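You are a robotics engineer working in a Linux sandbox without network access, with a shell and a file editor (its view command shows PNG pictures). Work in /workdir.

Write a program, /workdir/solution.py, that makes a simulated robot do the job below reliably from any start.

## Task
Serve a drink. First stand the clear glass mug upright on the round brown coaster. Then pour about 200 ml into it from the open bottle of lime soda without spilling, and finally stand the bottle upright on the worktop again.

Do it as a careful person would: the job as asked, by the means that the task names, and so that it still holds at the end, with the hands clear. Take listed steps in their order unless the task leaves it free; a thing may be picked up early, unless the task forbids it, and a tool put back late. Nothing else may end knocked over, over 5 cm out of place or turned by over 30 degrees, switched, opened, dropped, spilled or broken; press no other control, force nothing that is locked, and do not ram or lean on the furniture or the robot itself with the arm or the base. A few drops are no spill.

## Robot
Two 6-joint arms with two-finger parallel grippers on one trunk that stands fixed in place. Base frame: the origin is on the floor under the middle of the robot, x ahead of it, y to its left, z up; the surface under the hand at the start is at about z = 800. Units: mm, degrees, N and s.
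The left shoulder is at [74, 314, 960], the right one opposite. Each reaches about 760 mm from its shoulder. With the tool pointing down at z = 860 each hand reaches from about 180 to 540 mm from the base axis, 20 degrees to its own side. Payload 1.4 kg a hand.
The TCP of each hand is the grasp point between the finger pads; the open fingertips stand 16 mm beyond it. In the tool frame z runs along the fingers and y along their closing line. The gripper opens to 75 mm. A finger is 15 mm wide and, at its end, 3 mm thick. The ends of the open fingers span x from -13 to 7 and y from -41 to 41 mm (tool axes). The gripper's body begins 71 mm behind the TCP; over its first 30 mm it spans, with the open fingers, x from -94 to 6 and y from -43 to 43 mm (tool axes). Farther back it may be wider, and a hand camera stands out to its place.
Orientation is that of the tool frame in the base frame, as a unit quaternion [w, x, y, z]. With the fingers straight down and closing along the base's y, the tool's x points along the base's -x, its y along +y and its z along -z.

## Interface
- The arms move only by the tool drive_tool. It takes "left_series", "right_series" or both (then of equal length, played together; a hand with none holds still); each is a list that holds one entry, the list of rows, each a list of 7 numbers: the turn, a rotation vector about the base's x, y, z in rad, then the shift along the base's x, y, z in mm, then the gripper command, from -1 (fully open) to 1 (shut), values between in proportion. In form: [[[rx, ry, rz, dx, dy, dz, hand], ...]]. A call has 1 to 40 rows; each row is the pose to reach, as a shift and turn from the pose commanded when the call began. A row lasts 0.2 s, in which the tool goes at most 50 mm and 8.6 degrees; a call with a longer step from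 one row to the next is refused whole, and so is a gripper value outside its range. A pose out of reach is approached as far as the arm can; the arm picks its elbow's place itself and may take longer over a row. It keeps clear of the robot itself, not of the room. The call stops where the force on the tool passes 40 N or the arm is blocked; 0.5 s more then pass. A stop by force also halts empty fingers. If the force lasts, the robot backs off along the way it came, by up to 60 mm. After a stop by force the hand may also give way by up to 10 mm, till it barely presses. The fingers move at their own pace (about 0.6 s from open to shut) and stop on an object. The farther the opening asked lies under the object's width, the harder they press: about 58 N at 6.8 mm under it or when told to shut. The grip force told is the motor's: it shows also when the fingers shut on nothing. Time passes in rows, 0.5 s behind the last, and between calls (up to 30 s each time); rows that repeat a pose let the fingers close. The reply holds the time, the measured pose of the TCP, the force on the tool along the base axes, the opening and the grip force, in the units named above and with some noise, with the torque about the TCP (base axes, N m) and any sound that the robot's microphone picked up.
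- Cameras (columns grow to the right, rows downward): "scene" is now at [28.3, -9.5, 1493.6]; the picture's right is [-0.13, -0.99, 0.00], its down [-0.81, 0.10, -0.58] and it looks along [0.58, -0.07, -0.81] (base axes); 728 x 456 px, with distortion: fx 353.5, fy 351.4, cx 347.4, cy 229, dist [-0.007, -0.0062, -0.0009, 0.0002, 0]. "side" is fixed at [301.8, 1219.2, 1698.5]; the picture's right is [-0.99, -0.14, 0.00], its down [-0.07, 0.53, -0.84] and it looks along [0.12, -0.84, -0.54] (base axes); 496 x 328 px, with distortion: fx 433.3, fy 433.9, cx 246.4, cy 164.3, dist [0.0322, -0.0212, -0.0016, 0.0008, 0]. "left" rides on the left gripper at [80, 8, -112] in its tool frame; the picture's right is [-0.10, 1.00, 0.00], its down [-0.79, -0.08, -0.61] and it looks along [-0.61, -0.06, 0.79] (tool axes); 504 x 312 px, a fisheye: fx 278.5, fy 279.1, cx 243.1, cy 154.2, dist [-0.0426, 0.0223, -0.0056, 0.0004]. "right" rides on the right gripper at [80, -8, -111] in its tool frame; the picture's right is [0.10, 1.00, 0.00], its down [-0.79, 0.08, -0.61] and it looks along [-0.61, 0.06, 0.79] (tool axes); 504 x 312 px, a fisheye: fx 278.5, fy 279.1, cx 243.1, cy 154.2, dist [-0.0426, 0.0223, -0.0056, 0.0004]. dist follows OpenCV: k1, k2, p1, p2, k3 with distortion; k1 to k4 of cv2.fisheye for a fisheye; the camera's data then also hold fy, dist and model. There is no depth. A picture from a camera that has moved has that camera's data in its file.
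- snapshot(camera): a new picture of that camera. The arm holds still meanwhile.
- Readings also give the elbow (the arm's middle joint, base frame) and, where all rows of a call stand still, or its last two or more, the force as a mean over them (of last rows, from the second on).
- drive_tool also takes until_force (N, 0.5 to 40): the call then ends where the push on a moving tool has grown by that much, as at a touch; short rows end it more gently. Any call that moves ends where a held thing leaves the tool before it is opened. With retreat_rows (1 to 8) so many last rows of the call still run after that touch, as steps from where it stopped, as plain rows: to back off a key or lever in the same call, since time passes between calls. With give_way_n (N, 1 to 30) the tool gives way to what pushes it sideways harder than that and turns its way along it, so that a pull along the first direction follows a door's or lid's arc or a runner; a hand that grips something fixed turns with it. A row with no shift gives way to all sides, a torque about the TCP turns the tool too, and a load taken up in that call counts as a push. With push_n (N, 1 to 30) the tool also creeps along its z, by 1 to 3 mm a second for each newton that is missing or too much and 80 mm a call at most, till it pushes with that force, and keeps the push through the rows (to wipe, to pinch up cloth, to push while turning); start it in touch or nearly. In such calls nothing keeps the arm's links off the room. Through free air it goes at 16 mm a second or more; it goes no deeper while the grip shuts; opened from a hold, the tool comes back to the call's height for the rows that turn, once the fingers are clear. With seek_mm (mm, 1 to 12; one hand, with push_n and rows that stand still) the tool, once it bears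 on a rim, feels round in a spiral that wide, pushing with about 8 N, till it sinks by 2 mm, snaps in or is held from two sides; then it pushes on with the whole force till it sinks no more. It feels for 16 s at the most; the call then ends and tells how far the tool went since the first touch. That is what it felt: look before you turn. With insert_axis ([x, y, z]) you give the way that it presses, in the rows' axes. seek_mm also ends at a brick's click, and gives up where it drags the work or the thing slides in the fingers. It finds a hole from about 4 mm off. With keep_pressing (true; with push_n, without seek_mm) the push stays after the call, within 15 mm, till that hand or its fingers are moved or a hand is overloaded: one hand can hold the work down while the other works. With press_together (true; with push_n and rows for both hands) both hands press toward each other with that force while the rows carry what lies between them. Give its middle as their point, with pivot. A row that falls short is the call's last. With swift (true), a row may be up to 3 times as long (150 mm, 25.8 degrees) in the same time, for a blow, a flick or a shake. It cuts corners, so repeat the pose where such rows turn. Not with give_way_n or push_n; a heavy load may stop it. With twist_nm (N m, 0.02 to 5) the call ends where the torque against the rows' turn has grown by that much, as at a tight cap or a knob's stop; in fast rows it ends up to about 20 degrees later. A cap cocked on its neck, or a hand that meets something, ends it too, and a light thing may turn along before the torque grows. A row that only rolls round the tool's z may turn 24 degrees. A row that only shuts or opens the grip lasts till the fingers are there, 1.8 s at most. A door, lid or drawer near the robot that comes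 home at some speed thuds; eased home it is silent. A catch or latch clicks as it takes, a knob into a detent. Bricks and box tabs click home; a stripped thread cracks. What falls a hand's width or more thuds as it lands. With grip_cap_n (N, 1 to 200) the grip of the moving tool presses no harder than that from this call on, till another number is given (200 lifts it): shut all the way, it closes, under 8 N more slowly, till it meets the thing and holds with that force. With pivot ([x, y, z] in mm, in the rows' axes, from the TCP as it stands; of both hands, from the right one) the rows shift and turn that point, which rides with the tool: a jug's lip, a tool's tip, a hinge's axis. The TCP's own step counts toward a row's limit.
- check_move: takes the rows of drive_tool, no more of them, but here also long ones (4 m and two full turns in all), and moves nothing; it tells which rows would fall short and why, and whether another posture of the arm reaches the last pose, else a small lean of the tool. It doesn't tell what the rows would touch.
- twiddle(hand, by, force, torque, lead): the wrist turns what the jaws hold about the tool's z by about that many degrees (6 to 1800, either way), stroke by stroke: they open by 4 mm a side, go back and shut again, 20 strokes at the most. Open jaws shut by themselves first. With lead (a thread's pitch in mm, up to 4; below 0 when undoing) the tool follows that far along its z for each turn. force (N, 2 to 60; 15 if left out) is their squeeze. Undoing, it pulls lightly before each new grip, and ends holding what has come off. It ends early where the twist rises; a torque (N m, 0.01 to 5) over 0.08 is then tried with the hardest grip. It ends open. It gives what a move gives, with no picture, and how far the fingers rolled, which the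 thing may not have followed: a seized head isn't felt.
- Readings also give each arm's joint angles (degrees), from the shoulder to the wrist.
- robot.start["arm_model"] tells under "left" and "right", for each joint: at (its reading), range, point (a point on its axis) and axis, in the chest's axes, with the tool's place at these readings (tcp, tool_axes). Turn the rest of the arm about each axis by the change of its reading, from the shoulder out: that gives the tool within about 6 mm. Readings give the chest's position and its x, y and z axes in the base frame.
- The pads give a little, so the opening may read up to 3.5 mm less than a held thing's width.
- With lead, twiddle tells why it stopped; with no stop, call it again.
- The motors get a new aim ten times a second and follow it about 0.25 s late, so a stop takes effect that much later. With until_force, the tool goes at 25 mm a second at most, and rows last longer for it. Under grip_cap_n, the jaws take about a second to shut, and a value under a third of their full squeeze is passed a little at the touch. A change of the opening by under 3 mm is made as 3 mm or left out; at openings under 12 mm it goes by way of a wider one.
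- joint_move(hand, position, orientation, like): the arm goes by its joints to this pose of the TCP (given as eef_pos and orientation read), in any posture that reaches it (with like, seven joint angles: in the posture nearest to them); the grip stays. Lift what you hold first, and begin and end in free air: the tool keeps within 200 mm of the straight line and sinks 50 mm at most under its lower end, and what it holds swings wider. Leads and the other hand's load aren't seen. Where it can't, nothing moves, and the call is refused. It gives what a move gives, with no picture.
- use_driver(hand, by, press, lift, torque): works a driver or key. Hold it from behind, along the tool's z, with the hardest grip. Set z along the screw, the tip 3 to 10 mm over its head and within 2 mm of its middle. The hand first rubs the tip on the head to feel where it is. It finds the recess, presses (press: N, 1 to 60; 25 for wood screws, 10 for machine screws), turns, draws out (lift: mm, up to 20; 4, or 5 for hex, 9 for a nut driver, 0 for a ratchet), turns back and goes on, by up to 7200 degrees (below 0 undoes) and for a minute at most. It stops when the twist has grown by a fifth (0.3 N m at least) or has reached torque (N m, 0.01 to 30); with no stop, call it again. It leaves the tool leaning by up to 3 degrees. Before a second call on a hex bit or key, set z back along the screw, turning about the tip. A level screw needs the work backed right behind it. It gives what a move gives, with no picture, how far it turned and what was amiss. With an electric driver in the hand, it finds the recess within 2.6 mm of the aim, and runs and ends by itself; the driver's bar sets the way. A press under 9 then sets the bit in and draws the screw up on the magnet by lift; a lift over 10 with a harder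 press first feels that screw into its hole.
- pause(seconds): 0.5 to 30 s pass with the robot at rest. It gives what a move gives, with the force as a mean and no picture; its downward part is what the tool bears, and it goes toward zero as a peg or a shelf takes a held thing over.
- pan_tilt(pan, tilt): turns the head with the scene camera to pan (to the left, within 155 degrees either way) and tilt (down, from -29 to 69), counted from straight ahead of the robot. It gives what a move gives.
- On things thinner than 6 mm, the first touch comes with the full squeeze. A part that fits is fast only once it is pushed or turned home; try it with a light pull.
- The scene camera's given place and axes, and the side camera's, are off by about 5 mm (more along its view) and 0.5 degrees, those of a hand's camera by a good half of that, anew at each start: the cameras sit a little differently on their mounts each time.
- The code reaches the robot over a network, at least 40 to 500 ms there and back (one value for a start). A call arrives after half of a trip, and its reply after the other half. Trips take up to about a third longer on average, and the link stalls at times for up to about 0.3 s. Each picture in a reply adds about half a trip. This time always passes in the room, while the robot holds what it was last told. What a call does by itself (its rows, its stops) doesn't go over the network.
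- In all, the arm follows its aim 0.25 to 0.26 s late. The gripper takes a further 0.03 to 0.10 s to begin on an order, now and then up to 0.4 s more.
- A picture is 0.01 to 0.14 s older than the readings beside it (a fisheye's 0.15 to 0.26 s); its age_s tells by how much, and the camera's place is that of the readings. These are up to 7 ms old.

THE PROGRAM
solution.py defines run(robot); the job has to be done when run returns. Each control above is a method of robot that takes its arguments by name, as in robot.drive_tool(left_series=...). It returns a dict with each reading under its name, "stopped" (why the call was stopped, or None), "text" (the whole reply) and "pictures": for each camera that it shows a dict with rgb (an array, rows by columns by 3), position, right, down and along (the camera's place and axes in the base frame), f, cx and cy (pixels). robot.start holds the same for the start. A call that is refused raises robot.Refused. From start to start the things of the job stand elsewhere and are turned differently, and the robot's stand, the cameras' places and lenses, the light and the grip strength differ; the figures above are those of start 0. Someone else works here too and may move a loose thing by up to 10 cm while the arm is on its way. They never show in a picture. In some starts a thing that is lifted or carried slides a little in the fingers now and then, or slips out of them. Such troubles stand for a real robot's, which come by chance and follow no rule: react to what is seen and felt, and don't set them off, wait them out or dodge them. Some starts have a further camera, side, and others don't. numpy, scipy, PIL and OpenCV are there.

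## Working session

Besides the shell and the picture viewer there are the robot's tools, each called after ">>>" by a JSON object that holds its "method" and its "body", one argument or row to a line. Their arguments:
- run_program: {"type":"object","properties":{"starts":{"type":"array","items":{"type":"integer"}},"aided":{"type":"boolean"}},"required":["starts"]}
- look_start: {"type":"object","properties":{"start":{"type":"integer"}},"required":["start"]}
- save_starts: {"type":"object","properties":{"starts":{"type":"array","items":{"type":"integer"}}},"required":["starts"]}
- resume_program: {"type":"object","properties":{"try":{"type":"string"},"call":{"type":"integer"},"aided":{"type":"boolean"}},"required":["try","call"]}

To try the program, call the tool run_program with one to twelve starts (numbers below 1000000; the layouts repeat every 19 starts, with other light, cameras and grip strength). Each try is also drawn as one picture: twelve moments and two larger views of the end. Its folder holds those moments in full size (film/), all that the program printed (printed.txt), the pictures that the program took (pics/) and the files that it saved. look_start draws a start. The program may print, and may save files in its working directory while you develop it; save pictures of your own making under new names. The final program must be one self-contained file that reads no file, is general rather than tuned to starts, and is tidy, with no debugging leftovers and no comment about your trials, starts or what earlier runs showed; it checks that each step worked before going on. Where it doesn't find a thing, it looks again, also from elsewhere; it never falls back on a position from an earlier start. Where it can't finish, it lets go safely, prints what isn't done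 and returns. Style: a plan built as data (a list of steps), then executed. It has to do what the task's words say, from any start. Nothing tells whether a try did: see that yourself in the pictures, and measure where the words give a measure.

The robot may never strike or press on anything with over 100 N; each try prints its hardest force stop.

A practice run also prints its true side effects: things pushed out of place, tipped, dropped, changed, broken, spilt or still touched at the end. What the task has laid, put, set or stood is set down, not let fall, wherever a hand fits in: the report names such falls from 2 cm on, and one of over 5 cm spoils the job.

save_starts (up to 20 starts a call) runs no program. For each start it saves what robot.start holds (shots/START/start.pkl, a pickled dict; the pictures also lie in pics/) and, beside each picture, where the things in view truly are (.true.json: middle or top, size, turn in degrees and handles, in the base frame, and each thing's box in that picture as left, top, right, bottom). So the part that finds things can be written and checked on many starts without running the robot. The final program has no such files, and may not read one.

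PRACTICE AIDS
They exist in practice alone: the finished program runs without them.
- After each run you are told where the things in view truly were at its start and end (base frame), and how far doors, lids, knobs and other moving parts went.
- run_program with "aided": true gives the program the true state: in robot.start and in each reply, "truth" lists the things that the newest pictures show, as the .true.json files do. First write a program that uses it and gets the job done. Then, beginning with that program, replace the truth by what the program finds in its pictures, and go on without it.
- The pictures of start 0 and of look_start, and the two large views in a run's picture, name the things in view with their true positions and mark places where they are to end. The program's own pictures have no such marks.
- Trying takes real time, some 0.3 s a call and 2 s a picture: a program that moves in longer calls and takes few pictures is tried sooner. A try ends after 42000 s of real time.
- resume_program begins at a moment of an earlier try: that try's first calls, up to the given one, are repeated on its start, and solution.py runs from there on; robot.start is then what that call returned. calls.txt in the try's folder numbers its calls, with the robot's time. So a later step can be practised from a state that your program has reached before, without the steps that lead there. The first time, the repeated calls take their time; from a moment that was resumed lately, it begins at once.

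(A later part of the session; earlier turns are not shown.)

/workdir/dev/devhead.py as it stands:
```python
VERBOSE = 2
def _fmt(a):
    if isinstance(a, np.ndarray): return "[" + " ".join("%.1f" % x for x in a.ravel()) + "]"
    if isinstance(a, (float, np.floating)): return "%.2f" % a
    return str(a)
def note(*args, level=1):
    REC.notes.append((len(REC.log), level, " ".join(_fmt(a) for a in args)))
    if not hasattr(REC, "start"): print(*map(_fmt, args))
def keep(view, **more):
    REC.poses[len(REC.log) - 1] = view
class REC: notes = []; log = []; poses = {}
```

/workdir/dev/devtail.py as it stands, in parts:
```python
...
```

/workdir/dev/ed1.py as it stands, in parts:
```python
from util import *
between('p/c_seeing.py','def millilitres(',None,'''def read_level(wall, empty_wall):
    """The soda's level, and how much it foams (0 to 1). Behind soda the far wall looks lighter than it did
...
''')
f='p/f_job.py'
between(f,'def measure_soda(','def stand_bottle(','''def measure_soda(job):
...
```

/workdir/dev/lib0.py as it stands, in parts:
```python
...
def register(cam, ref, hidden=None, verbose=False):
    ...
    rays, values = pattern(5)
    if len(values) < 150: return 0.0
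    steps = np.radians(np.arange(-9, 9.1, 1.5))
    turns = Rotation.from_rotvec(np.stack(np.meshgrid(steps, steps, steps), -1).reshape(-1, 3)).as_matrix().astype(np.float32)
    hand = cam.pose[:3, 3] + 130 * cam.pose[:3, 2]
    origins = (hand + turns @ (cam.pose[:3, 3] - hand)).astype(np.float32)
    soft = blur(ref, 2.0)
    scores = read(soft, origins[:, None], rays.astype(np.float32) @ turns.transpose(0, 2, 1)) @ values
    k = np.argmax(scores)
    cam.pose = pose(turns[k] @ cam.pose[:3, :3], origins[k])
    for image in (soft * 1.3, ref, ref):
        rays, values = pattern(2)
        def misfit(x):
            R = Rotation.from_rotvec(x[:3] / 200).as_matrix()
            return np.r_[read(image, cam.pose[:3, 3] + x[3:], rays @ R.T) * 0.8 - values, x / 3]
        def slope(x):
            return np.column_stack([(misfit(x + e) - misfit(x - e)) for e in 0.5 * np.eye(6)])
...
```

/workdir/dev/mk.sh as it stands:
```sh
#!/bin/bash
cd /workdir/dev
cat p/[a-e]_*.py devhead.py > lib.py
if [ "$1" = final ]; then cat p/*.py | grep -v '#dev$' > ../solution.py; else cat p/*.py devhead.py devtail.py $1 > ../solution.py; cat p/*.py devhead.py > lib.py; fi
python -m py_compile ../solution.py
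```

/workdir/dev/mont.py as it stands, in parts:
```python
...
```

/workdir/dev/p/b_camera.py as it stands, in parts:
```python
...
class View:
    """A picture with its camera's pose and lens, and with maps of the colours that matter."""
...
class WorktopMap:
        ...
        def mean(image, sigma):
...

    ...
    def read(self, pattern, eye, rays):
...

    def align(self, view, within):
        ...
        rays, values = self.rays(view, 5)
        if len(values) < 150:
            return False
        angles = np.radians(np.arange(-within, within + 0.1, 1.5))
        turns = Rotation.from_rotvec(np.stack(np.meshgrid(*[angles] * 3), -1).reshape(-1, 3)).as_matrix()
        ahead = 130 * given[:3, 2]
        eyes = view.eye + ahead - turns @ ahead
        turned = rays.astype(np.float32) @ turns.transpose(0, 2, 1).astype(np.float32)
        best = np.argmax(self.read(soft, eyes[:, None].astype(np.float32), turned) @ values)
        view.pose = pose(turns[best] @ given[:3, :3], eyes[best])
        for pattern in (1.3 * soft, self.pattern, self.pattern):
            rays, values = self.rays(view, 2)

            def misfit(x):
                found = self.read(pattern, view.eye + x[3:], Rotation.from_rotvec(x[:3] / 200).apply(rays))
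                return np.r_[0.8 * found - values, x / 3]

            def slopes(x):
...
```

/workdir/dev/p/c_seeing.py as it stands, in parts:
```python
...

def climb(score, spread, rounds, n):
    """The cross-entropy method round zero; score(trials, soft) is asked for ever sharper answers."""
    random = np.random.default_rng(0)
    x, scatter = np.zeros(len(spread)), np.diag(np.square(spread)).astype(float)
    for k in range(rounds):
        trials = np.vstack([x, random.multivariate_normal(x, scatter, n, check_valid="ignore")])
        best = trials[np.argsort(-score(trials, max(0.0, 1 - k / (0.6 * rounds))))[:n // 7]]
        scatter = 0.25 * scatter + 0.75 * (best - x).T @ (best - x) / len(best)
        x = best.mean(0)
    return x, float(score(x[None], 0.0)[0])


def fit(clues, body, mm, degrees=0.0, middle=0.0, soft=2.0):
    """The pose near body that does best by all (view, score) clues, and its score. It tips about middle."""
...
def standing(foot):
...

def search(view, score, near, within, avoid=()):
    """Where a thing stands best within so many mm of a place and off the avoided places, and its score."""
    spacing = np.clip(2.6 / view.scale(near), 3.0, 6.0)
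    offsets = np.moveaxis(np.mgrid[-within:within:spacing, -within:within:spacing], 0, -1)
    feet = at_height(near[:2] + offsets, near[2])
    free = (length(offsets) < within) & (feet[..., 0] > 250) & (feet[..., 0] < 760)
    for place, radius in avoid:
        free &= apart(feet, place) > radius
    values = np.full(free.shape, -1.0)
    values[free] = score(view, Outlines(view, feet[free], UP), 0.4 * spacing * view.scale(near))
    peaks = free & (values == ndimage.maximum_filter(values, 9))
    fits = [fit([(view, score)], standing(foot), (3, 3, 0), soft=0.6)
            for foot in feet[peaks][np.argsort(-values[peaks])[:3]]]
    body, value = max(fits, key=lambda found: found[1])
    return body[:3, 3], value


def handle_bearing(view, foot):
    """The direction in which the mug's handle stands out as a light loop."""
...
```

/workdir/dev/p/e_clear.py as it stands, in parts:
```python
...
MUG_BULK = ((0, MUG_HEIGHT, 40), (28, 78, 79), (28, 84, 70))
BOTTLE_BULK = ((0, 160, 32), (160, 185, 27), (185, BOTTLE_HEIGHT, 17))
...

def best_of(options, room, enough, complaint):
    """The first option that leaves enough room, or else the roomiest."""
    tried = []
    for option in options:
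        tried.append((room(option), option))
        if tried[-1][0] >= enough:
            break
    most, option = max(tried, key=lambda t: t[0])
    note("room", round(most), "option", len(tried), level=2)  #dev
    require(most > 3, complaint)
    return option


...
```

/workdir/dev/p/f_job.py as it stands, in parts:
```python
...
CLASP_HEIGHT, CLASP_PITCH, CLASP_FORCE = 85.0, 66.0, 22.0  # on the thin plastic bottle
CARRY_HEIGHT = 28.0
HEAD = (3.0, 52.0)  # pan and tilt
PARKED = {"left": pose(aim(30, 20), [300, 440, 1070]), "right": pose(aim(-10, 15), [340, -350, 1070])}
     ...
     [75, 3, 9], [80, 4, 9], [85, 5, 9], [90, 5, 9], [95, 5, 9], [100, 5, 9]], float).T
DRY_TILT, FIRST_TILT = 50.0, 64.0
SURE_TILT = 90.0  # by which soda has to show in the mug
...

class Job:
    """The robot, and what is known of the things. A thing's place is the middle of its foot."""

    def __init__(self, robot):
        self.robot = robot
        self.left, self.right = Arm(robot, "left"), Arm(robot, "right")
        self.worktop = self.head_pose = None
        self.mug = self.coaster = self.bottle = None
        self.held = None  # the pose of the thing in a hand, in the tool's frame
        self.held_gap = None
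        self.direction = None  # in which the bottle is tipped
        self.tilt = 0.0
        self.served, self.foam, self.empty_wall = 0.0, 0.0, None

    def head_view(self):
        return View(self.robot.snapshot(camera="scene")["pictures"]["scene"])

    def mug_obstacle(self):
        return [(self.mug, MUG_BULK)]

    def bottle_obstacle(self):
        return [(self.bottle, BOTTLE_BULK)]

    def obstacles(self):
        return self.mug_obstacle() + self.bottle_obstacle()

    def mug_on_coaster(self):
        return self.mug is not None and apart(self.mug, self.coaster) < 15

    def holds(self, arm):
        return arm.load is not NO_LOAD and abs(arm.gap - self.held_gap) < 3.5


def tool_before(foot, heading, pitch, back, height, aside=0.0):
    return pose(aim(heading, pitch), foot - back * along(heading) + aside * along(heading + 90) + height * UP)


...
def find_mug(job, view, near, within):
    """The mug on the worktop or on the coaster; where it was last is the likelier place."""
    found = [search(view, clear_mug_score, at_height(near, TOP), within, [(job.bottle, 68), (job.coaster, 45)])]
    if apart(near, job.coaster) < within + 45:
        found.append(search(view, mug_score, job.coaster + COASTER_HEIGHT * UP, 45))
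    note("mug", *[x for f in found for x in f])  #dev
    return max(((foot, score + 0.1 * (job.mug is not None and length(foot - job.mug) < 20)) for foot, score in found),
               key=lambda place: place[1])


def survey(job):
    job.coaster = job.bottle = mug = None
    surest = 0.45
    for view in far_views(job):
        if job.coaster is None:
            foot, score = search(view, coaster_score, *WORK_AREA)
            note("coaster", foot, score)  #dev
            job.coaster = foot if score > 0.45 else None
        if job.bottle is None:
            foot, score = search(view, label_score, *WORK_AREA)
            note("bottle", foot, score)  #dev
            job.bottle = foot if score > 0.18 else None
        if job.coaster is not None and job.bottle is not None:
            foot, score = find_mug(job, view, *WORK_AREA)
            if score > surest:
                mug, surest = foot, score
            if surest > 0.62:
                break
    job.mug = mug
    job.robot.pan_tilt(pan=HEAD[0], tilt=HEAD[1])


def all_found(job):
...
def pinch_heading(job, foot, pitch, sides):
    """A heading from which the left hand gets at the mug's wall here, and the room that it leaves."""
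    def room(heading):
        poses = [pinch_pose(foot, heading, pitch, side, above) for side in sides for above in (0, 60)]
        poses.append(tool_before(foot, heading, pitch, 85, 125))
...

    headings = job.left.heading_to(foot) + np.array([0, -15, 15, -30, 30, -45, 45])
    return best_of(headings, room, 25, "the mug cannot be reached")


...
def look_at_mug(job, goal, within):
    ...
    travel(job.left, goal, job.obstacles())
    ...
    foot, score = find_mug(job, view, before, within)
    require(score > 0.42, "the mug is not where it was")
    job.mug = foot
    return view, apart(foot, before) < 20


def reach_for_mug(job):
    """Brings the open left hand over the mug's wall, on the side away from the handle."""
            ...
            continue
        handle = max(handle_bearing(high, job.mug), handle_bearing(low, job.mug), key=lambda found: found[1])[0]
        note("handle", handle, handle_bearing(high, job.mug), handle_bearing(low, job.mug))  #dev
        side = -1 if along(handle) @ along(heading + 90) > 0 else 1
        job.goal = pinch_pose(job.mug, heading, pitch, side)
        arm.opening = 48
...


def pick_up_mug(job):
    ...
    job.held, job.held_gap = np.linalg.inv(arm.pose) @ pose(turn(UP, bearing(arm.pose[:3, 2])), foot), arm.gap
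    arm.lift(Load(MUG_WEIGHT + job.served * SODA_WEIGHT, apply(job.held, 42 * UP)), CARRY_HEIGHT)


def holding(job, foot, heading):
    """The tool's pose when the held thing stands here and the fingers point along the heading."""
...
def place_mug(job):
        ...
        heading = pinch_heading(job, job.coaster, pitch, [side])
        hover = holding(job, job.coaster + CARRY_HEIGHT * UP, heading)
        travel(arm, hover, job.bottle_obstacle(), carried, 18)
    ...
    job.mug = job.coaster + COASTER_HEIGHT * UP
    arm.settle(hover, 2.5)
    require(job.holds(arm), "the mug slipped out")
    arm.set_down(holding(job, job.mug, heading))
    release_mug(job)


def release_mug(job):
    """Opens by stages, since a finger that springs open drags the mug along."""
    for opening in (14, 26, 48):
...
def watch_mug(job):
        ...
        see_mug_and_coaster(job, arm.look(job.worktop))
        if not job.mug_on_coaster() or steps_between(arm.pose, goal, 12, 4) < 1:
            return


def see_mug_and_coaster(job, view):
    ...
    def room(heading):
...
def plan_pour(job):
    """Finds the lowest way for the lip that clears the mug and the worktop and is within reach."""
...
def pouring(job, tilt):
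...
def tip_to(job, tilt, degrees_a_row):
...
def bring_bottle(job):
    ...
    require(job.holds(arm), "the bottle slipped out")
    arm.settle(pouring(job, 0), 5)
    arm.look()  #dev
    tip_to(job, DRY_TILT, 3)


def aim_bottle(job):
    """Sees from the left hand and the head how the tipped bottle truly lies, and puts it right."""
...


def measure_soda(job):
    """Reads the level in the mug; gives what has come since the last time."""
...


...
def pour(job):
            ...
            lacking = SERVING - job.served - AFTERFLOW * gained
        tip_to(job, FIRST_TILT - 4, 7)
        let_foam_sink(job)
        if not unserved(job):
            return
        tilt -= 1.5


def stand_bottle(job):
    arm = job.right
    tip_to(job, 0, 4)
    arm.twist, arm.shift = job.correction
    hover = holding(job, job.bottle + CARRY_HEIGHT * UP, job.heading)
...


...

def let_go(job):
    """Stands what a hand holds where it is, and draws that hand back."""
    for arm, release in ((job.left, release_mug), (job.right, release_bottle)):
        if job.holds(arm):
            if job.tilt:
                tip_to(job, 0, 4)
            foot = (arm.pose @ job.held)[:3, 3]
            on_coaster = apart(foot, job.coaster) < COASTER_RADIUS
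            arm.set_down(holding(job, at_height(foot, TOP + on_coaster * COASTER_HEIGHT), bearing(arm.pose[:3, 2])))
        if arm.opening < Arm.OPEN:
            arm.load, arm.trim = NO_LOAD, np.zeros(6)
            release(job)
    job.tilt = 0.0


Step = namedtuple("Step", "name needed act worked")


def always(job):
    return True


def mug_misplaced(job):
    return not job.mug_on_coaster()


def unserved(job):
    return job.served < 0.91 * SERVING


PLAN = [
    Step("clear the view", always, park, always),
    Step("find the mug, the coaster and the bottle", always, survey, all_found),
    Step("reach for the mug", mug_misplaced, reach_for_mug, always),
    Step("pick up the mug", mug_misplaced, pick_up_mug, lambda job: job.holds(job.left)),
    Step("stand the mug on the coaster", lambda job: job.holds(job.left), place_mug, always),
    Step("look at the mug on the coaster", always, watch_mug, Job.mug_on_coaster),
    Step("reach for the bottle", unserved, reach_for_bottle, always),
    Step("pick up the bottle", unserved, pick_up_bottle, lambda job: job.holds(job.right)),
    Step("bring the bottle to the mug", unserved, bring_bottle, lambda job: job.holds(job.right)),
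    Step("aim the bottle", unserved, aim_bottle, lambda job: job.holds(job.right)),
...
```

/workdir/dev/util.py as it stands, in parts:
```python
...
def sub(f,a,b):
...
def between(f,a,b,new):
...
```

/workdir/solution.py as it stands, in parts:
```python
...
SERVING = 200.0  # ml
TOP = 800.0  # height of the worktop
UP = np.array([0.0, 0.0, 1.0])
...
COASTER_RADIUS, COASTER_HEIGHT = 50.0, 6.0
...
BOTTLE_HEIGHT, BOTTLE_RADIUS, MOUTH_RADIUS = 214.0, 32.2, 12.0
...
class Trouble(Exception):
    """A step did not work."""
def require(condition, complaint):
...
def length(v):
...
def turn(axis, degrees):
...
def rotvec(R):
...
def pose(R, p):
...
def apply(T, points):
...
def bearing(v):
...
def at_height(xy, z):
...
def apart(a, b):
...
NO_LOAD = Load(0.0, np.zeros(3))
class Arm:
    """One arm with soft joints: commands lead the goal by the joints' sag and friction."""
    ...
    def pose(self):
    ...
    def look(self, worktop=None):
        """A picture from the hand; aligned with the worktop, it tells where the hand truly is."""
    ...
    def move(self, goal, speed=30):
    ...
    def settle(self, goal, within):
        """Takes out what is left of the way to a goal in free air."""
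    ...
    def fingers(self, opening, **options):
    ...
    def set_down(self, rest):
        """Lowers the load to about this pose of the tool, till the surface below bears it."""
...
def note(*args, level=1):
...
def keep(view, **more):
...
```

```bash
cd /workdir/dev; cat > ed2.py <<'E'
from util import *
f='p/f_job.py'
between(f,'class Job:','def tool_before(','''class Job:
    """The robot, and what is known of the things. A thing's place is the middle of its foot."""

    def __init__(self, robot):
        self.robot = robot
        self.left, self.right = Arm(robot, "left"), Arm(robot, "right")
        self.worktop = None
        self.mug = self.coaster = self.bottle = None
        self.mug_placed = False
        self.pinch = None  # the left hand's pose for taking the mug
        self.heading = self.correction = None  # of the right hand as it takes the bottle
        self.held = self.held_gap = None  # the pose of the thing in a hand, in the tool's frame, and its width
        self.direction = self.spin = self.lip_heights = None  # how the bottle is to be tipped
        self.tilt = 0.0
        self.served, self.foam, self.empty_wall = 0.0, 0.0, None

    def head_view(self):
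        return View(self.robot.snapshot(camera="scene")["pictures"]["scene"])

    def mug_obstacle(self):
        return [(self.mug, MUG_BULK)]

    def bottle_obstacle(self):
        return [(self.bottle, BOTTLE_BULK)]

    def obstacles(self):
        return self.mug_obstacle() + self.bottle_obstacle()

    def holds(self, arm):
        return arm.load is not NO_LOAD and abs(arm.gap - self.held_gap) < 3.5


''')
sub(f,'CARRY_HEIGHT = 28.0\n','MUG_LIFT, BOTTLE_LIFT = 34.0, 28.0\n')
sub(f,'apply(job.held, 42 * UP)), CARRY_HEIGHT)','apply(job.held, 42 * UP)), MUG_LIFT)')
sub(f,'job.coaster + CARRY_HEIGHT * UP','job.coaster + MUG_LIFT * UP')
s=open(f).read().replace('CARRY_HEIGHT','BOTTLE_LIFT').replace('job.goal','job.pinch'); open(f,'w').write(s)
sub(f,'''    job.mug = mug
    job.robot.pan_tilt''','''    job.mug = mug
    job.mug_placed = job.mug_placed and all_found(job) and apart(job.mug, job.coaster) < 30
    job.robot.pan_tilt''')
sub(f,'''    arm.settle(hover, 2.5)
''','''    arm.move(hover, 6)
    arm.settle(hover, 3)
''')
sub(f,'''    release_mug(job)


def release_mug''','''    release_mug(job)
    job.mug_placed = True


def release_mug''')
sub(f,'if not job.mug_on_coaster() or steps_between','if not job.mug_placed or steps_between')
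sub(f,'''    require(score > 0.42, "the mug is not where it was")
    job.mug = foot


def clasp_pose''','''    require(score > 0.42, "the mug is not where it was")
    job.mug = foot
    job.mug_placed = apart(job.mug, job.coaster) < (25 if job.served else 17)


def clasp_pose''')
between(f,'def aim_bottle(','def measure_soda(','''def see_held_bottle(job, near, far):
    """The bottle's true pose; it may have swung or slid in the fingers."""
    clues, tool = [(near, bottle_score), (near, ring_score), (far, ring_score)], job.right.pose
    guesses = [tool @ pose(turn([0, 1, 0], swing), 0) @ job.held for swing in (0, -7, 7)]
    guesses.append(guesses[0] @ standing(-14 * UP))
    likeliest, _ = best([fit(clues, guess, 6, 3, 150, soft=4) for guess in guesses])
    seen, score = fit(clues, likeliest, 3, 2, 150)
    note("bottle score", score)  #dev
    require(score > 0.3, "the bottle cannot be seen")
    return seen


def aim_bottle(job):
    """Sees from the left hand and the head how the tipped bottle truly lies, and puts it right."""
    arm, grip, mouth = job.right, CLASP_HEIGHT * UP, BOTTLE_HEIGHT * UP
    for _ in range(5):
        arm.settle(pouring(job, DRY_TILT), 2)
        near, far = job.left.look(), job.head_view()
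        keep(far)  #dev
        mug, score = fit([(near, mug_score), (far, mug_score)], standing(job.mug), (3, 3, 0))
        note("mug off", mug[:3, 3] - job.mug, score)  #dev
        require(score > 0.35, "the mug is not where it was")
        job.mug = mug[:3, 3]
        expected, seen = arm.pose @ job.held, see_held_bottle(job, near, far)
        note("bottle off", apply(seen, grip) - apply(expected, grip), apply(seen, mouth) - apply(expected, mouth), np.degrees(rotvec(expected[:3, :3].T @ seen[:3, :3])))  #dev
        arm.shift += apply(seen, grip) - apply(expected, grip)
        job.held = np.linalg.inv(arm.pose) @ seen
        plan_pour(job)
        if length(apply(seen, mouth) - apply(pouring(job, DRY_TILT) @ job.held, mouth)) < 6:
            return
        arm.move(pouring(job, DRY_TILT), 8)
    raise Trouble("the bottle's mouth does not stay over the mug")


''')
sub(f,'''def stand_bottle(job):
    arm = job.right
    tip_to(job, 0, 4)
''','''def tip_back(job):
    job.tilt = math.degrees(math.acos(min((job.right.pose @ job.held)[2, 2], 1)))
    if job.tilt > 12:
        tip_to(job, 0, 4)


def stand_bottle(job):
    arm = job.right
    tip_back(job)
''')
sub(f,'''    arm.settle(pouring(job, 0), 5)
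''','''    arm.settle(pouring(job, 0), 5)
    job.tilt = 0.0
''')
between(f,'def let_go(job):',None,'''def let_go(job):
    """Stands what a hand holds where it is, and draws that hand back."""
    if job.holds(job.right):
        tip_back(job)
    for arm, release in ((job.left, release_mug), (job.right, release_bottle)):
        if job.holds(arm):
            foot = (arm.pose @ job.held)[:3, 3]
            on_coaster = apart(foot, job.coaster) < COASTER_RADIUS
            arm.set_down(holding(job, at_height(foot, TOP + on_coaster * COASTER_HEIGHT), bearing(arm.pose[:3, 2])))
        if arm.opening < Arm.OPEN:
            arm.load, arm.trim = NO_LOAD, np.zeros(6)
            release(job)


# ---------------------------------------------------------------- the plan

Step = namedtuple("Step", "name needed act worked")


def always(job):
    return True


def mug_placed(job):
    return job.mug_placed


def mug_misplaced(job):
    return not job.mug_placed


def holds_mug(job):
    return job.holds(job.left)


def holds_bottle(job):
    return job.holds(job.right)


def served(job):
    return job.served >= 0.91 * SERVING


def unserved(job):
    return not served(job)


PLAN = [
    Step("clear the view", always, park, always),
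    Step("find the mug, the coaster and the bottle", always, survey, all_found),
    Step("reach for the mug", mug_misplaced, reach_for_mug, always),
    Step("pick up the mug", mug_misplaced, pick_up_mug, holds_mug),
    Step("stand the mug on the coaster", holds_mug, place_mug, always),
    Step("look at the mug on the coaster", always, watch_mug, mug_placed),
    Step("reach for the bottle", unserved, reach_for_bottle, always),
    Step("pick up the bottle", unserved, pick_up_bottle, holds_bottle),
    Step("bring the bottle to the mug", unserved, bring_bottle, holds_bottle),
    Step("aim the bottle", unserved, aim_bottle, holds_bottle),
    Step("pour", unserved, pour, served),
    Step("stand the bottle on the worktop", holds_bottle, stand_bottle, bottle_stands),
    Step("look at the mug again", always, lambda job: see_mug_and_coaster(job, job.left.look()), mug_placed),
    Step("draw the hands clear", always, park, always),
]
PUT_BACK = [
    Step("put the bottle back", holds_bottle, stand_bottle, always),
]
RETREAT = [
    Step("let go", always, let_go, always),
    Step("draw the hands clear", always, park, always),
]


def attempt(job, steps):
    """Runs the steps that are needed; gives those that are left when one of them goes wrong."""
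    for k, step in enumerate(steps):
        try:
            if step.needed(job):
                job.robot.tag = step.name; note("==", step.name)  #dev
                step.act(job)
                require(step.worked(job), "the check after it failed")
        except (Trouble, job.robot.Refused) as trouble:
            print(f"Trouble in the step '{step.name}': {trouble}")
            note("TROUBLE", step.name, trouble)  #dev
            return steps[k:]
    return []


def run(robot):
    job = Job(robot)
    for _ in range(8):
        undone = attempt(job, PLAN)
        if not undone:
            print(f"Done: the mug stands on the coaster with about {job.served:.0f} ml in it.")
            return
        attempt(job, PUT_BACK)
        if all(attempt(job, RETREAT) for _ in range(3)):
            break
    print("Not done:", "; ".join(step.name for step in undone))
''')
sub(f,'''        if not unserved(job):
            return
        tilt -= 1.5''','''        if served(job):
            return
        tilt -= 1.5''')
sub(f,'''    return max(((foot, score + 0.1 * (job.mug is not None and length(foot - job.mug) < 20)) for foot, score in found),
               key=lambda place: place[1])''','''    return best([(foot, score + 0.1 * (job.mug is not None and length(foot - job.mug) < 20)) for foot, score in found])''')
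sub(f,'handle = max(handle_bearing(high, job.mug), handle_bearing(low, job.mug), key=lambda found: found[1])[0]','handle, _ = best([handle_bearing(view, job.mug) for view in (high, low)])')
c='p/c_seeing.py'
sub(c,'body, value = max(fits, key=lambda found: found[1])','body, value = best(fits)')
sub(c,'''def climb(score''','''def best(findings):
    """Of (finding, score) pairs, the one that scores highest."""
    return max(findings, key=lambda found: found[1])


def climb(score''')
sub(c,'''        best = trials[np.argsort(-score(trials, max(0.0, 1 - k / (0.6 * rounds))))[:n // 7]]
        scatter = 0.25 * scatter + 0.75 * (best - x).T @ (best - x) / len(best)
        x = best.mean(0)''','''        elite = trials[np.argsort(-score(trials, max(0.0, 1 - k / (0.6 * rounds))))[:n // 7]]
        scatter = 0.25 * scatter + 0.75 * (elite - x).T @ (elite - x) / len(elite)
        x = elite.mean(0)''')
s=open('p/b_camera.py').read().replace('best = np.argmax','k = np.argmax').replace('turns[best] @ given[:3, :3], eyes[best]','turns[k] @ given[:3, :3], eyes[k]'); open('p/b_camera.py','w').write(s)
s=open('p/e_clear.py').read().replace('def best_of(','def roomiest(').replace('best_of(','roomiest(').replace('''tried.append((room(option), option))
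        if tried[-1][0] >= enough:''','''tried.append((option, room(option)))
        if tried[-1][1] >= enough:''').replace('most, option = max(tried, key=lambda t: t[0])','option, most = best(tried)').replace('def roomiest(','def with_room(').replace('roomiest(bows','with_room(bows'); open('p/e_clear.py','w').write(s)
s=open(f).read().replace('best_of(','with_room('); open(f,'w').write(s)
E
python ed2.py; ./mk.sh x0.py; python -m pyflakes ../solution.py 2>&1 | head; python t_reach.py 0 12; grep -n "best\b" p/*.py | head -20
```

```text
python3.13: No module named pyflakes
0 pitch 40 dh 0 0 watch True 51 clasp 0 pour .......... 70 [83 61 51 43 37 31 24 18 16 16] hands 35 0.1s
12 pitch 40 dh 0 0 watch True 51 clasp 60 pour .......... 70 [83 61 51 43 37 31 24 18 16 16] hands 35 0.1s
p/c_seeing.py:100:def best(findings):
p/c_seeing.py:118:    """The pose near body that does best by all (view, score) clues, and its score. It tips about middle."""
p/c_seeing.py:137:    """Where a thing stands best within so many mm of a place and off the avoided places, and its score."""
p/c_seeing.py:149:    body, value = best(fits)
p/e_clear.py:47:    option, most = best(tried)
p/f_job.py:99:    return best([(foot, score + 0.1 * (job.mug is not None and length(foot - job.mug) < 20)) for foot, score in found])
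p/f_job.py:178:        handle, _ = best([handle_bearing(view, job.mug) for view in (high, low)])
p/f_job.py:393:    likeliest, _ = best([fit(clues, guess, 6, 3, 150, soft=4) for guess in guesses])
```

```bash
cd /workdir/dev; cat > ed3.py <<'E'
from util import *
f='p/f_job.py'
s=open(f).read().replace('def served(job)','def mug_filled(job)').replace('not served(job)','not mug_filled(job)').replace('if served(job)','if mug_filled(job)').replace('pour, served)','pour, mug_filled)').replace('unserved','mug_unfilled'); open(f,'w').write(s)
sub(f,'''    if job.tilt > 12:
        tip_to(job, 0, 4)''','''    if job.tilt > FIRST_TILT:
        tip_to(job, REST_TILT, 7)
    if job.tilt > 12:
        tip_to(job, 0, 4)''')
sub(f,'tip_to(job, FIRST_TILT - 4, 7)','tip_to(job, REST_TILT, 7)')
sub(f,'DRY_TILT, FIRST_TILT = 50.0, 64.0','DRY_TILT, REST_TILT, FIRST_TILT = 50.0, 60.0, 64.0')
E
python ed3.py; ./mk.sh x0.py; grep -n "served(\|filled" p/f_job.py
```

```text
458:        if mug_filled(job):
538:def mug_filled(job):
542:def mug_unfilled(job):
543:    return not mug_filled(job)
553:    Step("reach for the bottle", mug_unfilled, reach_for_bottle, always),
554:    Step("pick up the bottle", mug_unfilled, pick_up_bottle, holds_bottle),
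555:    Step("bring the bottle to the mug", mug_unfilled, bring_bottle, holds_bottle),
556:    Step("aim the bottle", mug_unfilled, aim_bottle, holds_bottle),
557:    Step("pour", mug_unfilled, pour, mug_filled),
```

>>> {"method": "run_program", "body": {
  "starts": [19,21,22,23,25,26],
  "aided": true
}}

```text
start 19: the program ran to its end; ended at 293 s after 160 calls; force stops 0; side effects: none; picture: runs/012_start19/film.png
truly, at the start (base frame, mm): glass mug middle [596.0, 353.0, 847.0], turned 87.0 degrees; coaster middle [460.0, 65.0, 803.0], turned -48.0 degrees; bottle of lime soda middle [453.0, -174.0, 907.0], turned -36.0 degrees; main worktop top [725.0, 0.0, 800.0], turned 0.0 degrees; top drawer middle [545.0, -280.0, 636.0], slid to 0.0 (shut 0.0, open 360.0); bottle cap middle [700.0, -170.0, 808.0], turned 0.0 degrees; grey and yellow cloth middle [807.0, -417.0, 825.0], its own corners [[796.0, -466.0, 804.0], [922.0, -407.0, 805.0], [877.0, -529.0, 805.0], [644.0, -424.0, 806.0]], 34% lying open; kitchen scale tare button middle [694.0, 435.0, 819.0], slid to -0.0 (shut 0.0, open 2.0)
truly, at the end (base frame, mm): glass mug middle [476.0, 69.0, 853.0], turned 45.0 degrees; coaster middle [460.0, 65.0, 803.0], turned -48.0 degrees; bottle of lime soda middle [472.0, -173.0, 907.0], turned -27.0 degrees; main worktop top [725.0, 0.0, 800.0], turned 0.0 degrees
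truly, parts that move: top drawer slides from 0 (shut) to 360 (open) mm: 0 at the start, 0 to 0 on the way, 0 at the end; kitchen scale tare button slides from 0 (shut) to 2 (open) mm: -0 at the start, -0 to -0 on the way, -0 at the end; kettle switch turns from 0 (shut) to 14 (open) degrees: 0 at the start, 0 to 0 on the way, 0 at the end; electric kettle lid turns from 0 (shut) to 82 (open) degrees: -0 at the start, -0 to -0 on the way, -0 at the end
Trouble in the step 'aim the bottle': the bottle cannot be seen
Done: the mug stands on the coaster with about 196 ml in it.

start 21: the program ran to its end; ended at 176 s after 112 calls; force stops 0; side effects: none; picture: runs/012_start21/film.png
truly, at the start (base frame, mm): glass mug middle [542.0, 336.0, 847.0], turned -94.0 degrees; coaster middle [498.0, 78.0, 803.0], turned 142.0 degrees; bottle of lime soda middle [395.0, -120.0, 907.0], turned 39.0 degrees; main worktop top [675.0, 0.0, 800.0], turned 0.0 degrees; top drawer middle [495.0, -280.0, 636.0], slid to 0.0 (shut 0.0, open 360.0); bottle cap middle [650.0, -170.0, 808.0], turned 0.0 degrees; grey and yellow cloth middle [757.0, -417.0, 825.0], its own corners [[746.0, -466.0, 804.0], [872.0, -407.0, 805.0], [827.0, -529.0, 805.0], [594.0, -424.0, 806.0]], 34% lying open; kitchen scale tare button middle [644.0, 435.0, 819.0], slid to -0.0 (shut 0.0, open 2.0)
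truly, at the end (base frame, mm): glass mug middle [490.0, 61.0, 853.0], turned -134.0 degrees; coaster middle [498.0, 78.0, 803.0], turned 142.0 degrees; bottle of lime soda middle [403.0, -129.0, 907.0], turned 17.0 degrees; main worktop top [675.0, 0.0, 800.0], turned 0.0 degrees; kitchen scale tare button middle [644.0, 435.0, 819.0], slid to -0.0 (shut 0.0, open 2.0); bottle cap middle [650.0, -170.0, 808.0], turned 0.0 degrees
truly, parts that move: top drawer slides from 0 (shut) to 360 (open) mm: 0 at the start, 0 to 0 on the way, 0 at the end; kitchen scale tare button slides from 0 (shut) to 2 (open) mm: -0 at the start, -0 to -0 on the way, -0 at the end; kettle switch turns from 0 (shut) to 14 (open) degrees: 0 at the start, 0 to 0 on the way, 0 at the end; electric kettle lid turns from 0 (shut) to 82 (open) degrees: -0 at the start, -0 to -0 on the way, -0 at the end
Done: the mug stands on the coaster with about 225 ml in it.

start 22: the program ran to its end; ended at 168 s after 101 calls; force stops 0; side effects: none; picture: runs/012_start22/film.png
truly, at the start (base frame, mm): glass mug middle [572.0, 204.0, 847.0], turned 135.0 degrees; coaster middle [584.0, -29.0, 803.0], turned 159.0 degrees; bottle of lime soda middle [559.0, -317.0, 907.0], turned -25.0 degrees; main worktop top [675.0, -100.0, 800.0], turned 0.0 degrees; kitchen scale tare button middle [644.0, 335.0, 819.0], slid to -0.0 (shut 0.0, open 2.0); bottle cap middle [650.0, -270.0, 808.0], turned 0.0 degrees; top drawer middle [495.0, -380.0, 636.0], slid to 0.0 (shut 0.0, open 360.0); kitchen scale middle [730.0, 390.0, 809.0], turned -90.0 degrees; grey and yellow cloth middle [757.0, -517.0, 825.0], its own corners [[746.0, -566.0, 804.0], [872.0, -507.0, 805.0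], [827.0, -629.0, 805.0], [594.0, -524.0, 806.0]], 34% lying open; kettle switch middle [798.0, -164.0, 838.0], turned to 0.0 degrees (shut 0.0, open 14.0)
truly, at the end (base frame, mm): glass mug middle [580.0, -20.0, 853.0], turned 123.0 degrees; coaster middle [584.0, -29.0, 803.0], turned 159.0 degrees; bottle of lime soda middle [561.0, -322.0, 907.0], turned -20.0 degrees; main worktop top [675.0, -100.0, 800.0], turned 0.0 degrees; bottle cap middle [650.0, -270.0, 808.0], turned 0.0 degrees; kitchen scale tare button middle [644.0, 335.0, 819.0], slid to -0.0 (shut 0.0, open 2.0)
truly, parts that move: kitchen scale tare button slides from 0 (shut) to 2 (open) mm: -0 at the start, -0 to -0 on the way, -0 at the end; top drawer slides from 0 (shut) to 360 (open) mm: 0 at the start, 0 to 0 on the way, 0 at the end; kettle switch turns from 0 (shut) to 14 (open) degrees: 0 at the start, 0 to 0 on the way, 0 at the end; electric kettle lid turns from 0 (shut) to 82 (open) degrees: -0 at the start, -0 to -0 on the way, -0 at the end; dial turns from 0 (shut) to 355 (open) degrees: 0 at the start, 0 to 0 on the way, 0 at the end
Done: the mug stands on the coaster with about 208 ml in it.

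start 23: the program ran to its end; ended at 154 s after 102 calls; force stops 0; side effects: none; picture: runs/012_start23/film.png
truly, at the start (base frame, mm): glass mug middle [642.0, 134.0, 847.0], turned -91.0 degrees; coaster middle [428.0, -53.0, 803.0], turned -175.0 degrees; bottle of lime soda middle [512.0, -249.0, 907.0], turned -69.0 degrees; main worktop top [725.0, -100.0, 800.0], turned 0.0 degrees; kitchen scale tare button middle [694.0, 335.0, 819.0], slid to -0.0 (shut 0.0, open 2.0); top drawer middle [545.0, -380.0, 636.0], slid to 0.0 (shut 0.0, open 360.0); kitchen scale middle [780.0, 390.0, 809.0], turned -90.0 degrees; bottle cap middle [700.0, -270.0, 808.0], turned 0.0 degrees
truly, at the end (base frame, mm): glass mug middle [420.0, -68.0, 853.0], turned -133.0 degrees; coaster middle [428.0, -53.0, 803.0], turned -175.0 degrees; bottle of lime soda middle [507.0, -260.0, 907.0], turned -91.0 degrees; main worktop top [725.0, -100.0, 800.0], turned 0.0 degrees
truly, parts that move: kitchen scale tare button slides from 0 (shut) to 2 (open) mm: -0 at the start, -0 to -0 on the way, -0 at the end; top drawer slides from 0 (shut) to 360 (open) mm: 0 at the start, 0 to 0 on the way, 0 at the end; kettle switch turns from 0 (shut) to 14 (open) degrees: 0 at the start, 0 to 0 on the way, 0 at the end
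Done: the mug stands on the coaster with about 198 ml in it.

start 25: the program ran to its end; ended at 321 s after 183 calls; force stops 0; side effects: soda bottle tipped; spilled 298 ml or g; something was spilt; picture: runs/012_start25/film.png
truly, at the start (base frame, mm): glass mug middle [597.0, 143.0, 847.0], turned 39.0 degrees; coaster middle [450.0, -45.0, 803.0], turned -114.0 degrees; bottle of lime soda middle [501.0, -229.0, 907.0], turned 94.0 degrees; main worktop top [725.0, -50.0, 800.0], turned 0.0 degrees; kitchen scale tare button middle [694.0, 385.0, 819.0], slid to -0.0 (shut 0.0, open 2.0); top drawer middle [545.0, -330.0, 636.0], slid to 0.0 (shut 0.0, open 360.0); bottle cap middle [700.0, -220.0, 808.0], turned 0.0 degrees; kitchen scale middle [780.0, 440.0, 809.0], turned -90.0 degrees
truly, at the end (base frame, mm): glass mug middle [461.0, -47.0, 853.0], turned 4.0 degrees; coaster middle [451.0, -45.0, 803.0], turned -115.0 degrees; bottle of lime soda middle [582.0, -164.0, 832.0], turned -78.0 degrees; main worktop top [725.0, -50.0, 800.0], turned 0.0 degrees
truly, parts that move: kitchen scale tare button slides from 0 (shut) to 2 (open) mm: -0 at the start, -0 to -0 on the way, -0 at the end; top drawer slides from 0 (shut) to 360 (open) mm: 0 at the start, 0 to 0 on the way, 0 at the end; kettle switch turns from 0 (shut) to 14 (open) degrees: 0 at the start, 0 to 0 on the way, 0 at the end; electric kettle lid turns from 0 (shut) to 82 (open) degrees: -0 at the start, -0 to -0 on the way, -0 at the end; dial turns from 0 (shut) to 355 (open) degrees: 0 at the start, 0 to 0 on the way, 0 at the end
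Trouble in the step 'aim the bottle': the bottle cannot be seen
Trouble in the step 'reach for the bottle': the bottle cannot be reached
Trouble in the step 'reach for the bottle': the bottle cannot be reached
Trouble in the step 'find the mug, the coaster and the bottle': the check after it failed
Trouble in the step 'reach for the bottle': the bottle cannot be reached
Trouble in the step 'find the mug, the coaster and the bottle': the check after it failed
Trouble in the step 'find the mug, the coaster and the bottle': the check after it failed
Trouble in the step 'find the mug, the coaster and the bottle': the check after it failed
Not done: find the mug, the coaster and the bottle; reach for the mug; pick up the mug; stand the mug on the coaster; look at the mug on the coaster; reach for the bottle; pick up the bottle; bring the bottle to the mug; aim the bottle; pour; stand the bottle on the worktop; look at the mug again; draw the hands clear

start 26: the program ran to its end; ended at 345 s after 211 calls; force stops 0; side effects: none; picture: runs/012_start26/film.png
truly, at the start (base frame, mm): glass mug middle [506.0, 344.0, 847.0], turned -48.0 degrees; coaster middle [468.0, 77.0, 803.0], turned 5.0 degrees; bottle of lime soda middle [535.0, -137.0, 907.0], turned -30.0 degrees; main worktop top [675.0, 0.0, 800.0], turned 0.0 degrees; top drawer middle [495.0, -280.0, 636.0], slid to 0.0 (shut 0.0, open 360.0); bottle cap middle [650.0, -170.0, 808.0], turned 0.0 degrees; grey and yellow cloth middle [757.0, -417.0, 825.0], its own corners [[746.0, -466.0, 804.0], [872.0, -407.0, 805.0], [827.0, -529.0, 805.0], [594.0, -424.0, 806.0]], 34% lying open; kitchen scale tare button middle [644.0, 435.0, 819.0], slid to -0.0 (shut 0.0, open 2.0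)
truly, at the end (base frame, mm): glass mug middle [464.0, 56.0, 853.0], turned -116.0 degrees; coaster middle [468.0, 77.0, 803.0], turned 5.0 degrees; bottle of lime soda middle [540.0, -130.0, 907.0], turned -27.0 degrees; main worktop top [675.0, 0.0, 800.0], turned 0.0 degrees; kitchen scale tare button middle [644.0, 435.0, 819.0], slid to -0.0 (shut 0.0, open 2.0); bottle cap middle [650.0, -170.0, 808.0], turned 0.0 degrees
truly, parts that move: top drawer slides from 0 (shut) to 360 (open) mm: 0 at the start, 0 to 0 on the way, 0 at the end; kitchen scale tare button slides from 0 (shut) to 2 (open) mm: -0 at the start, -0 to -0 on the way, -0 at the end; kettle switch turns from 0 (shut) to 14 (open) degrees: 0 at the start, 0 to 0 on the way, 0 at the end; electric kettle lid turns from 0 (shut) to 82 (open) degrees: -0 at the start, -0 to -0 on the way, -0 at the end
Trouble in the step 'pick up the mug': stopped in row 8 (left hand): the held thing left the tool; the commanded pose is now the measured one
Trouble in the step 'look at the mug on the coaster': the check after it failed
Trouble in the step 'aim the bottle': the bottle cannot be seen
Done: the mug stands on the coaster with about 196 ml in it.
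```

```bash
cd /workdir/runs; grep -v L2 012_start25/notes.txt | sed -n '/reach for the bottle/,$p' | head -60 | cut -c1-170; for s in 19 26 21 22 23; do echo == $s; grep -E "bottle score|bottle off|TROUBLE|gap" 012_start$s/notes.txt | cut -c1-150; done
```

```text
 37    66 L1 == reach for the bottle
 40    72 L1 align 0.69 11762 True
 40    72 L1 right twist [-1.0 2.2 -1.2] shift [3.9 8.1 -12.3]
 40    72 L1 bottle [500.6 -221.9 800.0] 0.95
 42    76 L1 bottle seen off [-2.6 -2.3 1.4] [-0.2 -0.5] 0.87
 44    78 L1 bottle seen off [0.2 2.0 1.1] [-1.9 -0.6] 0.84
 48    82 L1 bottle seen off [-0.5 0.9 -0.6] [-0.7 -0.5] 0.80
 48    82 L1 == pick up the bottle
 54    92 L1 gap 59.50
 60    99 L1 == bring the bottle to the mug
 60    99 L1 pour plan 70 [142.0 142.4 128.9 105.1 83.0 61.4 50.7 43.1 37.5 30.9 24.3 18.0 16.0 16.0]
 66   113 L1 == aim the bottle
 71   117 L1 mug off [0.8 -1.6 0.0] 0.59
 71   117 L1 bottle score 0.18
 71   117 L1 TROUBLE aim the bottle the bottle cannot be seen
 71   117 L1 == put the bottle back
 82   146 L1 == let go
 82   146 L1 == draw the hands clear
 86   157 L1 == clear the view
 86   157 L1 == find the mug, the coaster and the bottle
 88   158 L1 coaster [449.4 -38.1 800.0] 0.69
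 88   158 L1 bottle [569.5 -136.7 800.0] 0.10
 89   158 L1 align 0.63 23944 True
 89   158 L1 right twist [-1.7 2.1 -1.2] shift [1.9 13.7 -7.3]
 89   158 L1 bottle [505.9 -187.8 800.0] 0.14
 90   158 L1 align 0.76 20628 True
 90   158 L1 left twist [-0.5 0.4 -2.0] shift [-6.5 6.3 3.4]
 90   158 L1 bottle [843.8 226.9 800.0] 0.19
 90   158 L1 mug [715.7 400.5 800.0] 0.40 [407.3 -56.1 806.0] 0.00
 92   164 L1 align 0.93 33242 True
 92   164 L1 mug [530.8 -54.3 800.0] 0.45 [448.4 -42.5 806.0] 0.60
 93   167 L1 == look at the mug on the coaster
 95   173 L1 align 0.37 8279 True
 95   173 L1 left twist [-1.6 1.9 -2.1] shift [-0.1 14.0 -2.8]
 95   173 L1 coaster [452.2 -42.1 800.0] 0.53
 95   173 L1 mug [454.2 -135.0 800.0] 0.46 [451.5 -48.4 806.0] 0.61
 97   175 L1 align 0.32 8164 False
 97   175 L1 coaster [452.2 -43.1 800.0] 0.54
 97   175 L1 mug [535.4 -31.2 800.0] 0.48 [449.9 -46.3 806.0] 0.55
 97   175 L1 == reach for the bottle
 98   178 L1 TROUBLE reach for the bottle the bottle cannot be reached
 98   178 L1 == let go
 98   178 L1 == draw the hands clear
100   184 L1 == clear the view
100   184 L1 == find the mug, the coaster and the bottle
102   185 L1 coaster [449.3 -38.1 800.0] 0.68
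102   185 L1 bottle [531.3 -137.9 800.0] 0.10
103   185 L1 align 0.61 24071 True
103   185 L1 right twist [-1.6 2.1 -1.1] shift [1.6 14.1 -7.0]
103   185 L1 bottle [505.7 -188.5 800.0] 0.14
104   185 L1 align 0.76 20518 True
104   185 L1 left twist [-0.6 0.4 -2.0] shift [-6.6 6.2 3.2]
104   185 L1 bottle [836.0 227.3 800.0] 0.19
104   185 L1 mug [496.3 435.8 800.0] 0.38 [407.2 -56.2 806.0] 0.00
106   191 L1 align 0.93 33248 True
106   191 L1 mug [377.7 -108.5 800.0] 0.45 [453.5 -45.3 806.0] 0.65
107   194 L1 == look at the mug on the coaster
109   200 L1 align 0.32 8861 True
109   200 L1 left twist [-1.7 2.2 -2.3] shift [-0.5 13.9 -1.9]
109   200 L1 coaster [452.6 -42.0 800.0] 0.49
== 19
 19    34 L1 gap 6.50
 51    91 L1 gap 59.00
 65   113 L1 bottle score 0.17
 65   113 L1 TROUBLE aim the bottle the bottle cannot be seen
 99   188 L1 gap 57.70
110   206 L1 bottle score 0.64
110   206 L1 bottle off [-1.1 1.4 -3.4] [2.2 5.0 -5.6] [1.1 2.1 0.0]
116   214 L1 bottle score 0.68
116   214 L1 bottle off [-1.7 0.4 -0.6] [-0.1 -0.0 0.6] [0.9 -0.4 -0.0]
== 26
 18    29 L1 gap 7.60
 19    31 L1 TROUBLE pick up the mug stopped in row 8 (left hand): the held thing left the tool; the commanded pose is now the measured one
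 38    63 L1 gap 6.40
 54    92 L1 TROUBLE look at the mug on the coaster the check after it failed
 69   120 L1 gap 6.20
102   167 L1 gap 57.10
119   190 L1 bottle score 0.19
119   190 L1 TROUBLE aim the bottle the bottle cannot be seen
156   260 L1 gap 57.10
167   275 L1 bottle score 0.56
167   275 L1 bottle off [-9.0 -4.5 -2.4] [-5.4 -5.8 0.6] [1.9 -1.0 -0.0]
170   278 L1 bottle score 0.51
170   278 L1 bottle off [-0.8 -0.7 0.2] [0.1 -0.1 0.1] [0.4 0.3 -0.0]
== 21
 19    30 L1 gap 5.70
 49    79 L1 gap 57.20
 58    94 L1 bottle score 0.56
 58    94 L1 bottle off [-5.0 -3.8 1.1] [0.5 -4.2 4.1] [2.8 -0.4 0.2]
 64   100 L1 bottle score 0.52
 64   100 L1 bottle off [-0.5 -0.8 -1.4] [-0.2 -0.5 -1.6] [0.1 0.2 0.0]
 68   104 L1 bottle score 0.57
 68   104 L1 bottle off [-1.1 0.9 -0.1] [-0.2 0.9 0.4] [0.4 -0.1 -0.0]
== 22
 18    32 L1 gap 6.00
 50    83 L1 gap 59.20
 59    98 L1 bottle score 0.61
 59    98 L1 bottle off [-6.9 -2.2 -2.8] [-2.1 -3.7 -0.0] [2.6 -0.1 0.0]
== 23
 19    30 L1 gap 5.80
 50    76 L1 gap 57.40
 61    90 L1 bottle score 0.59
 61    90 L1 bottle off [-12.1 -1.6 -0.1] [1.9 -0.6 2.9] [6.3 1.1 -0.5]
```

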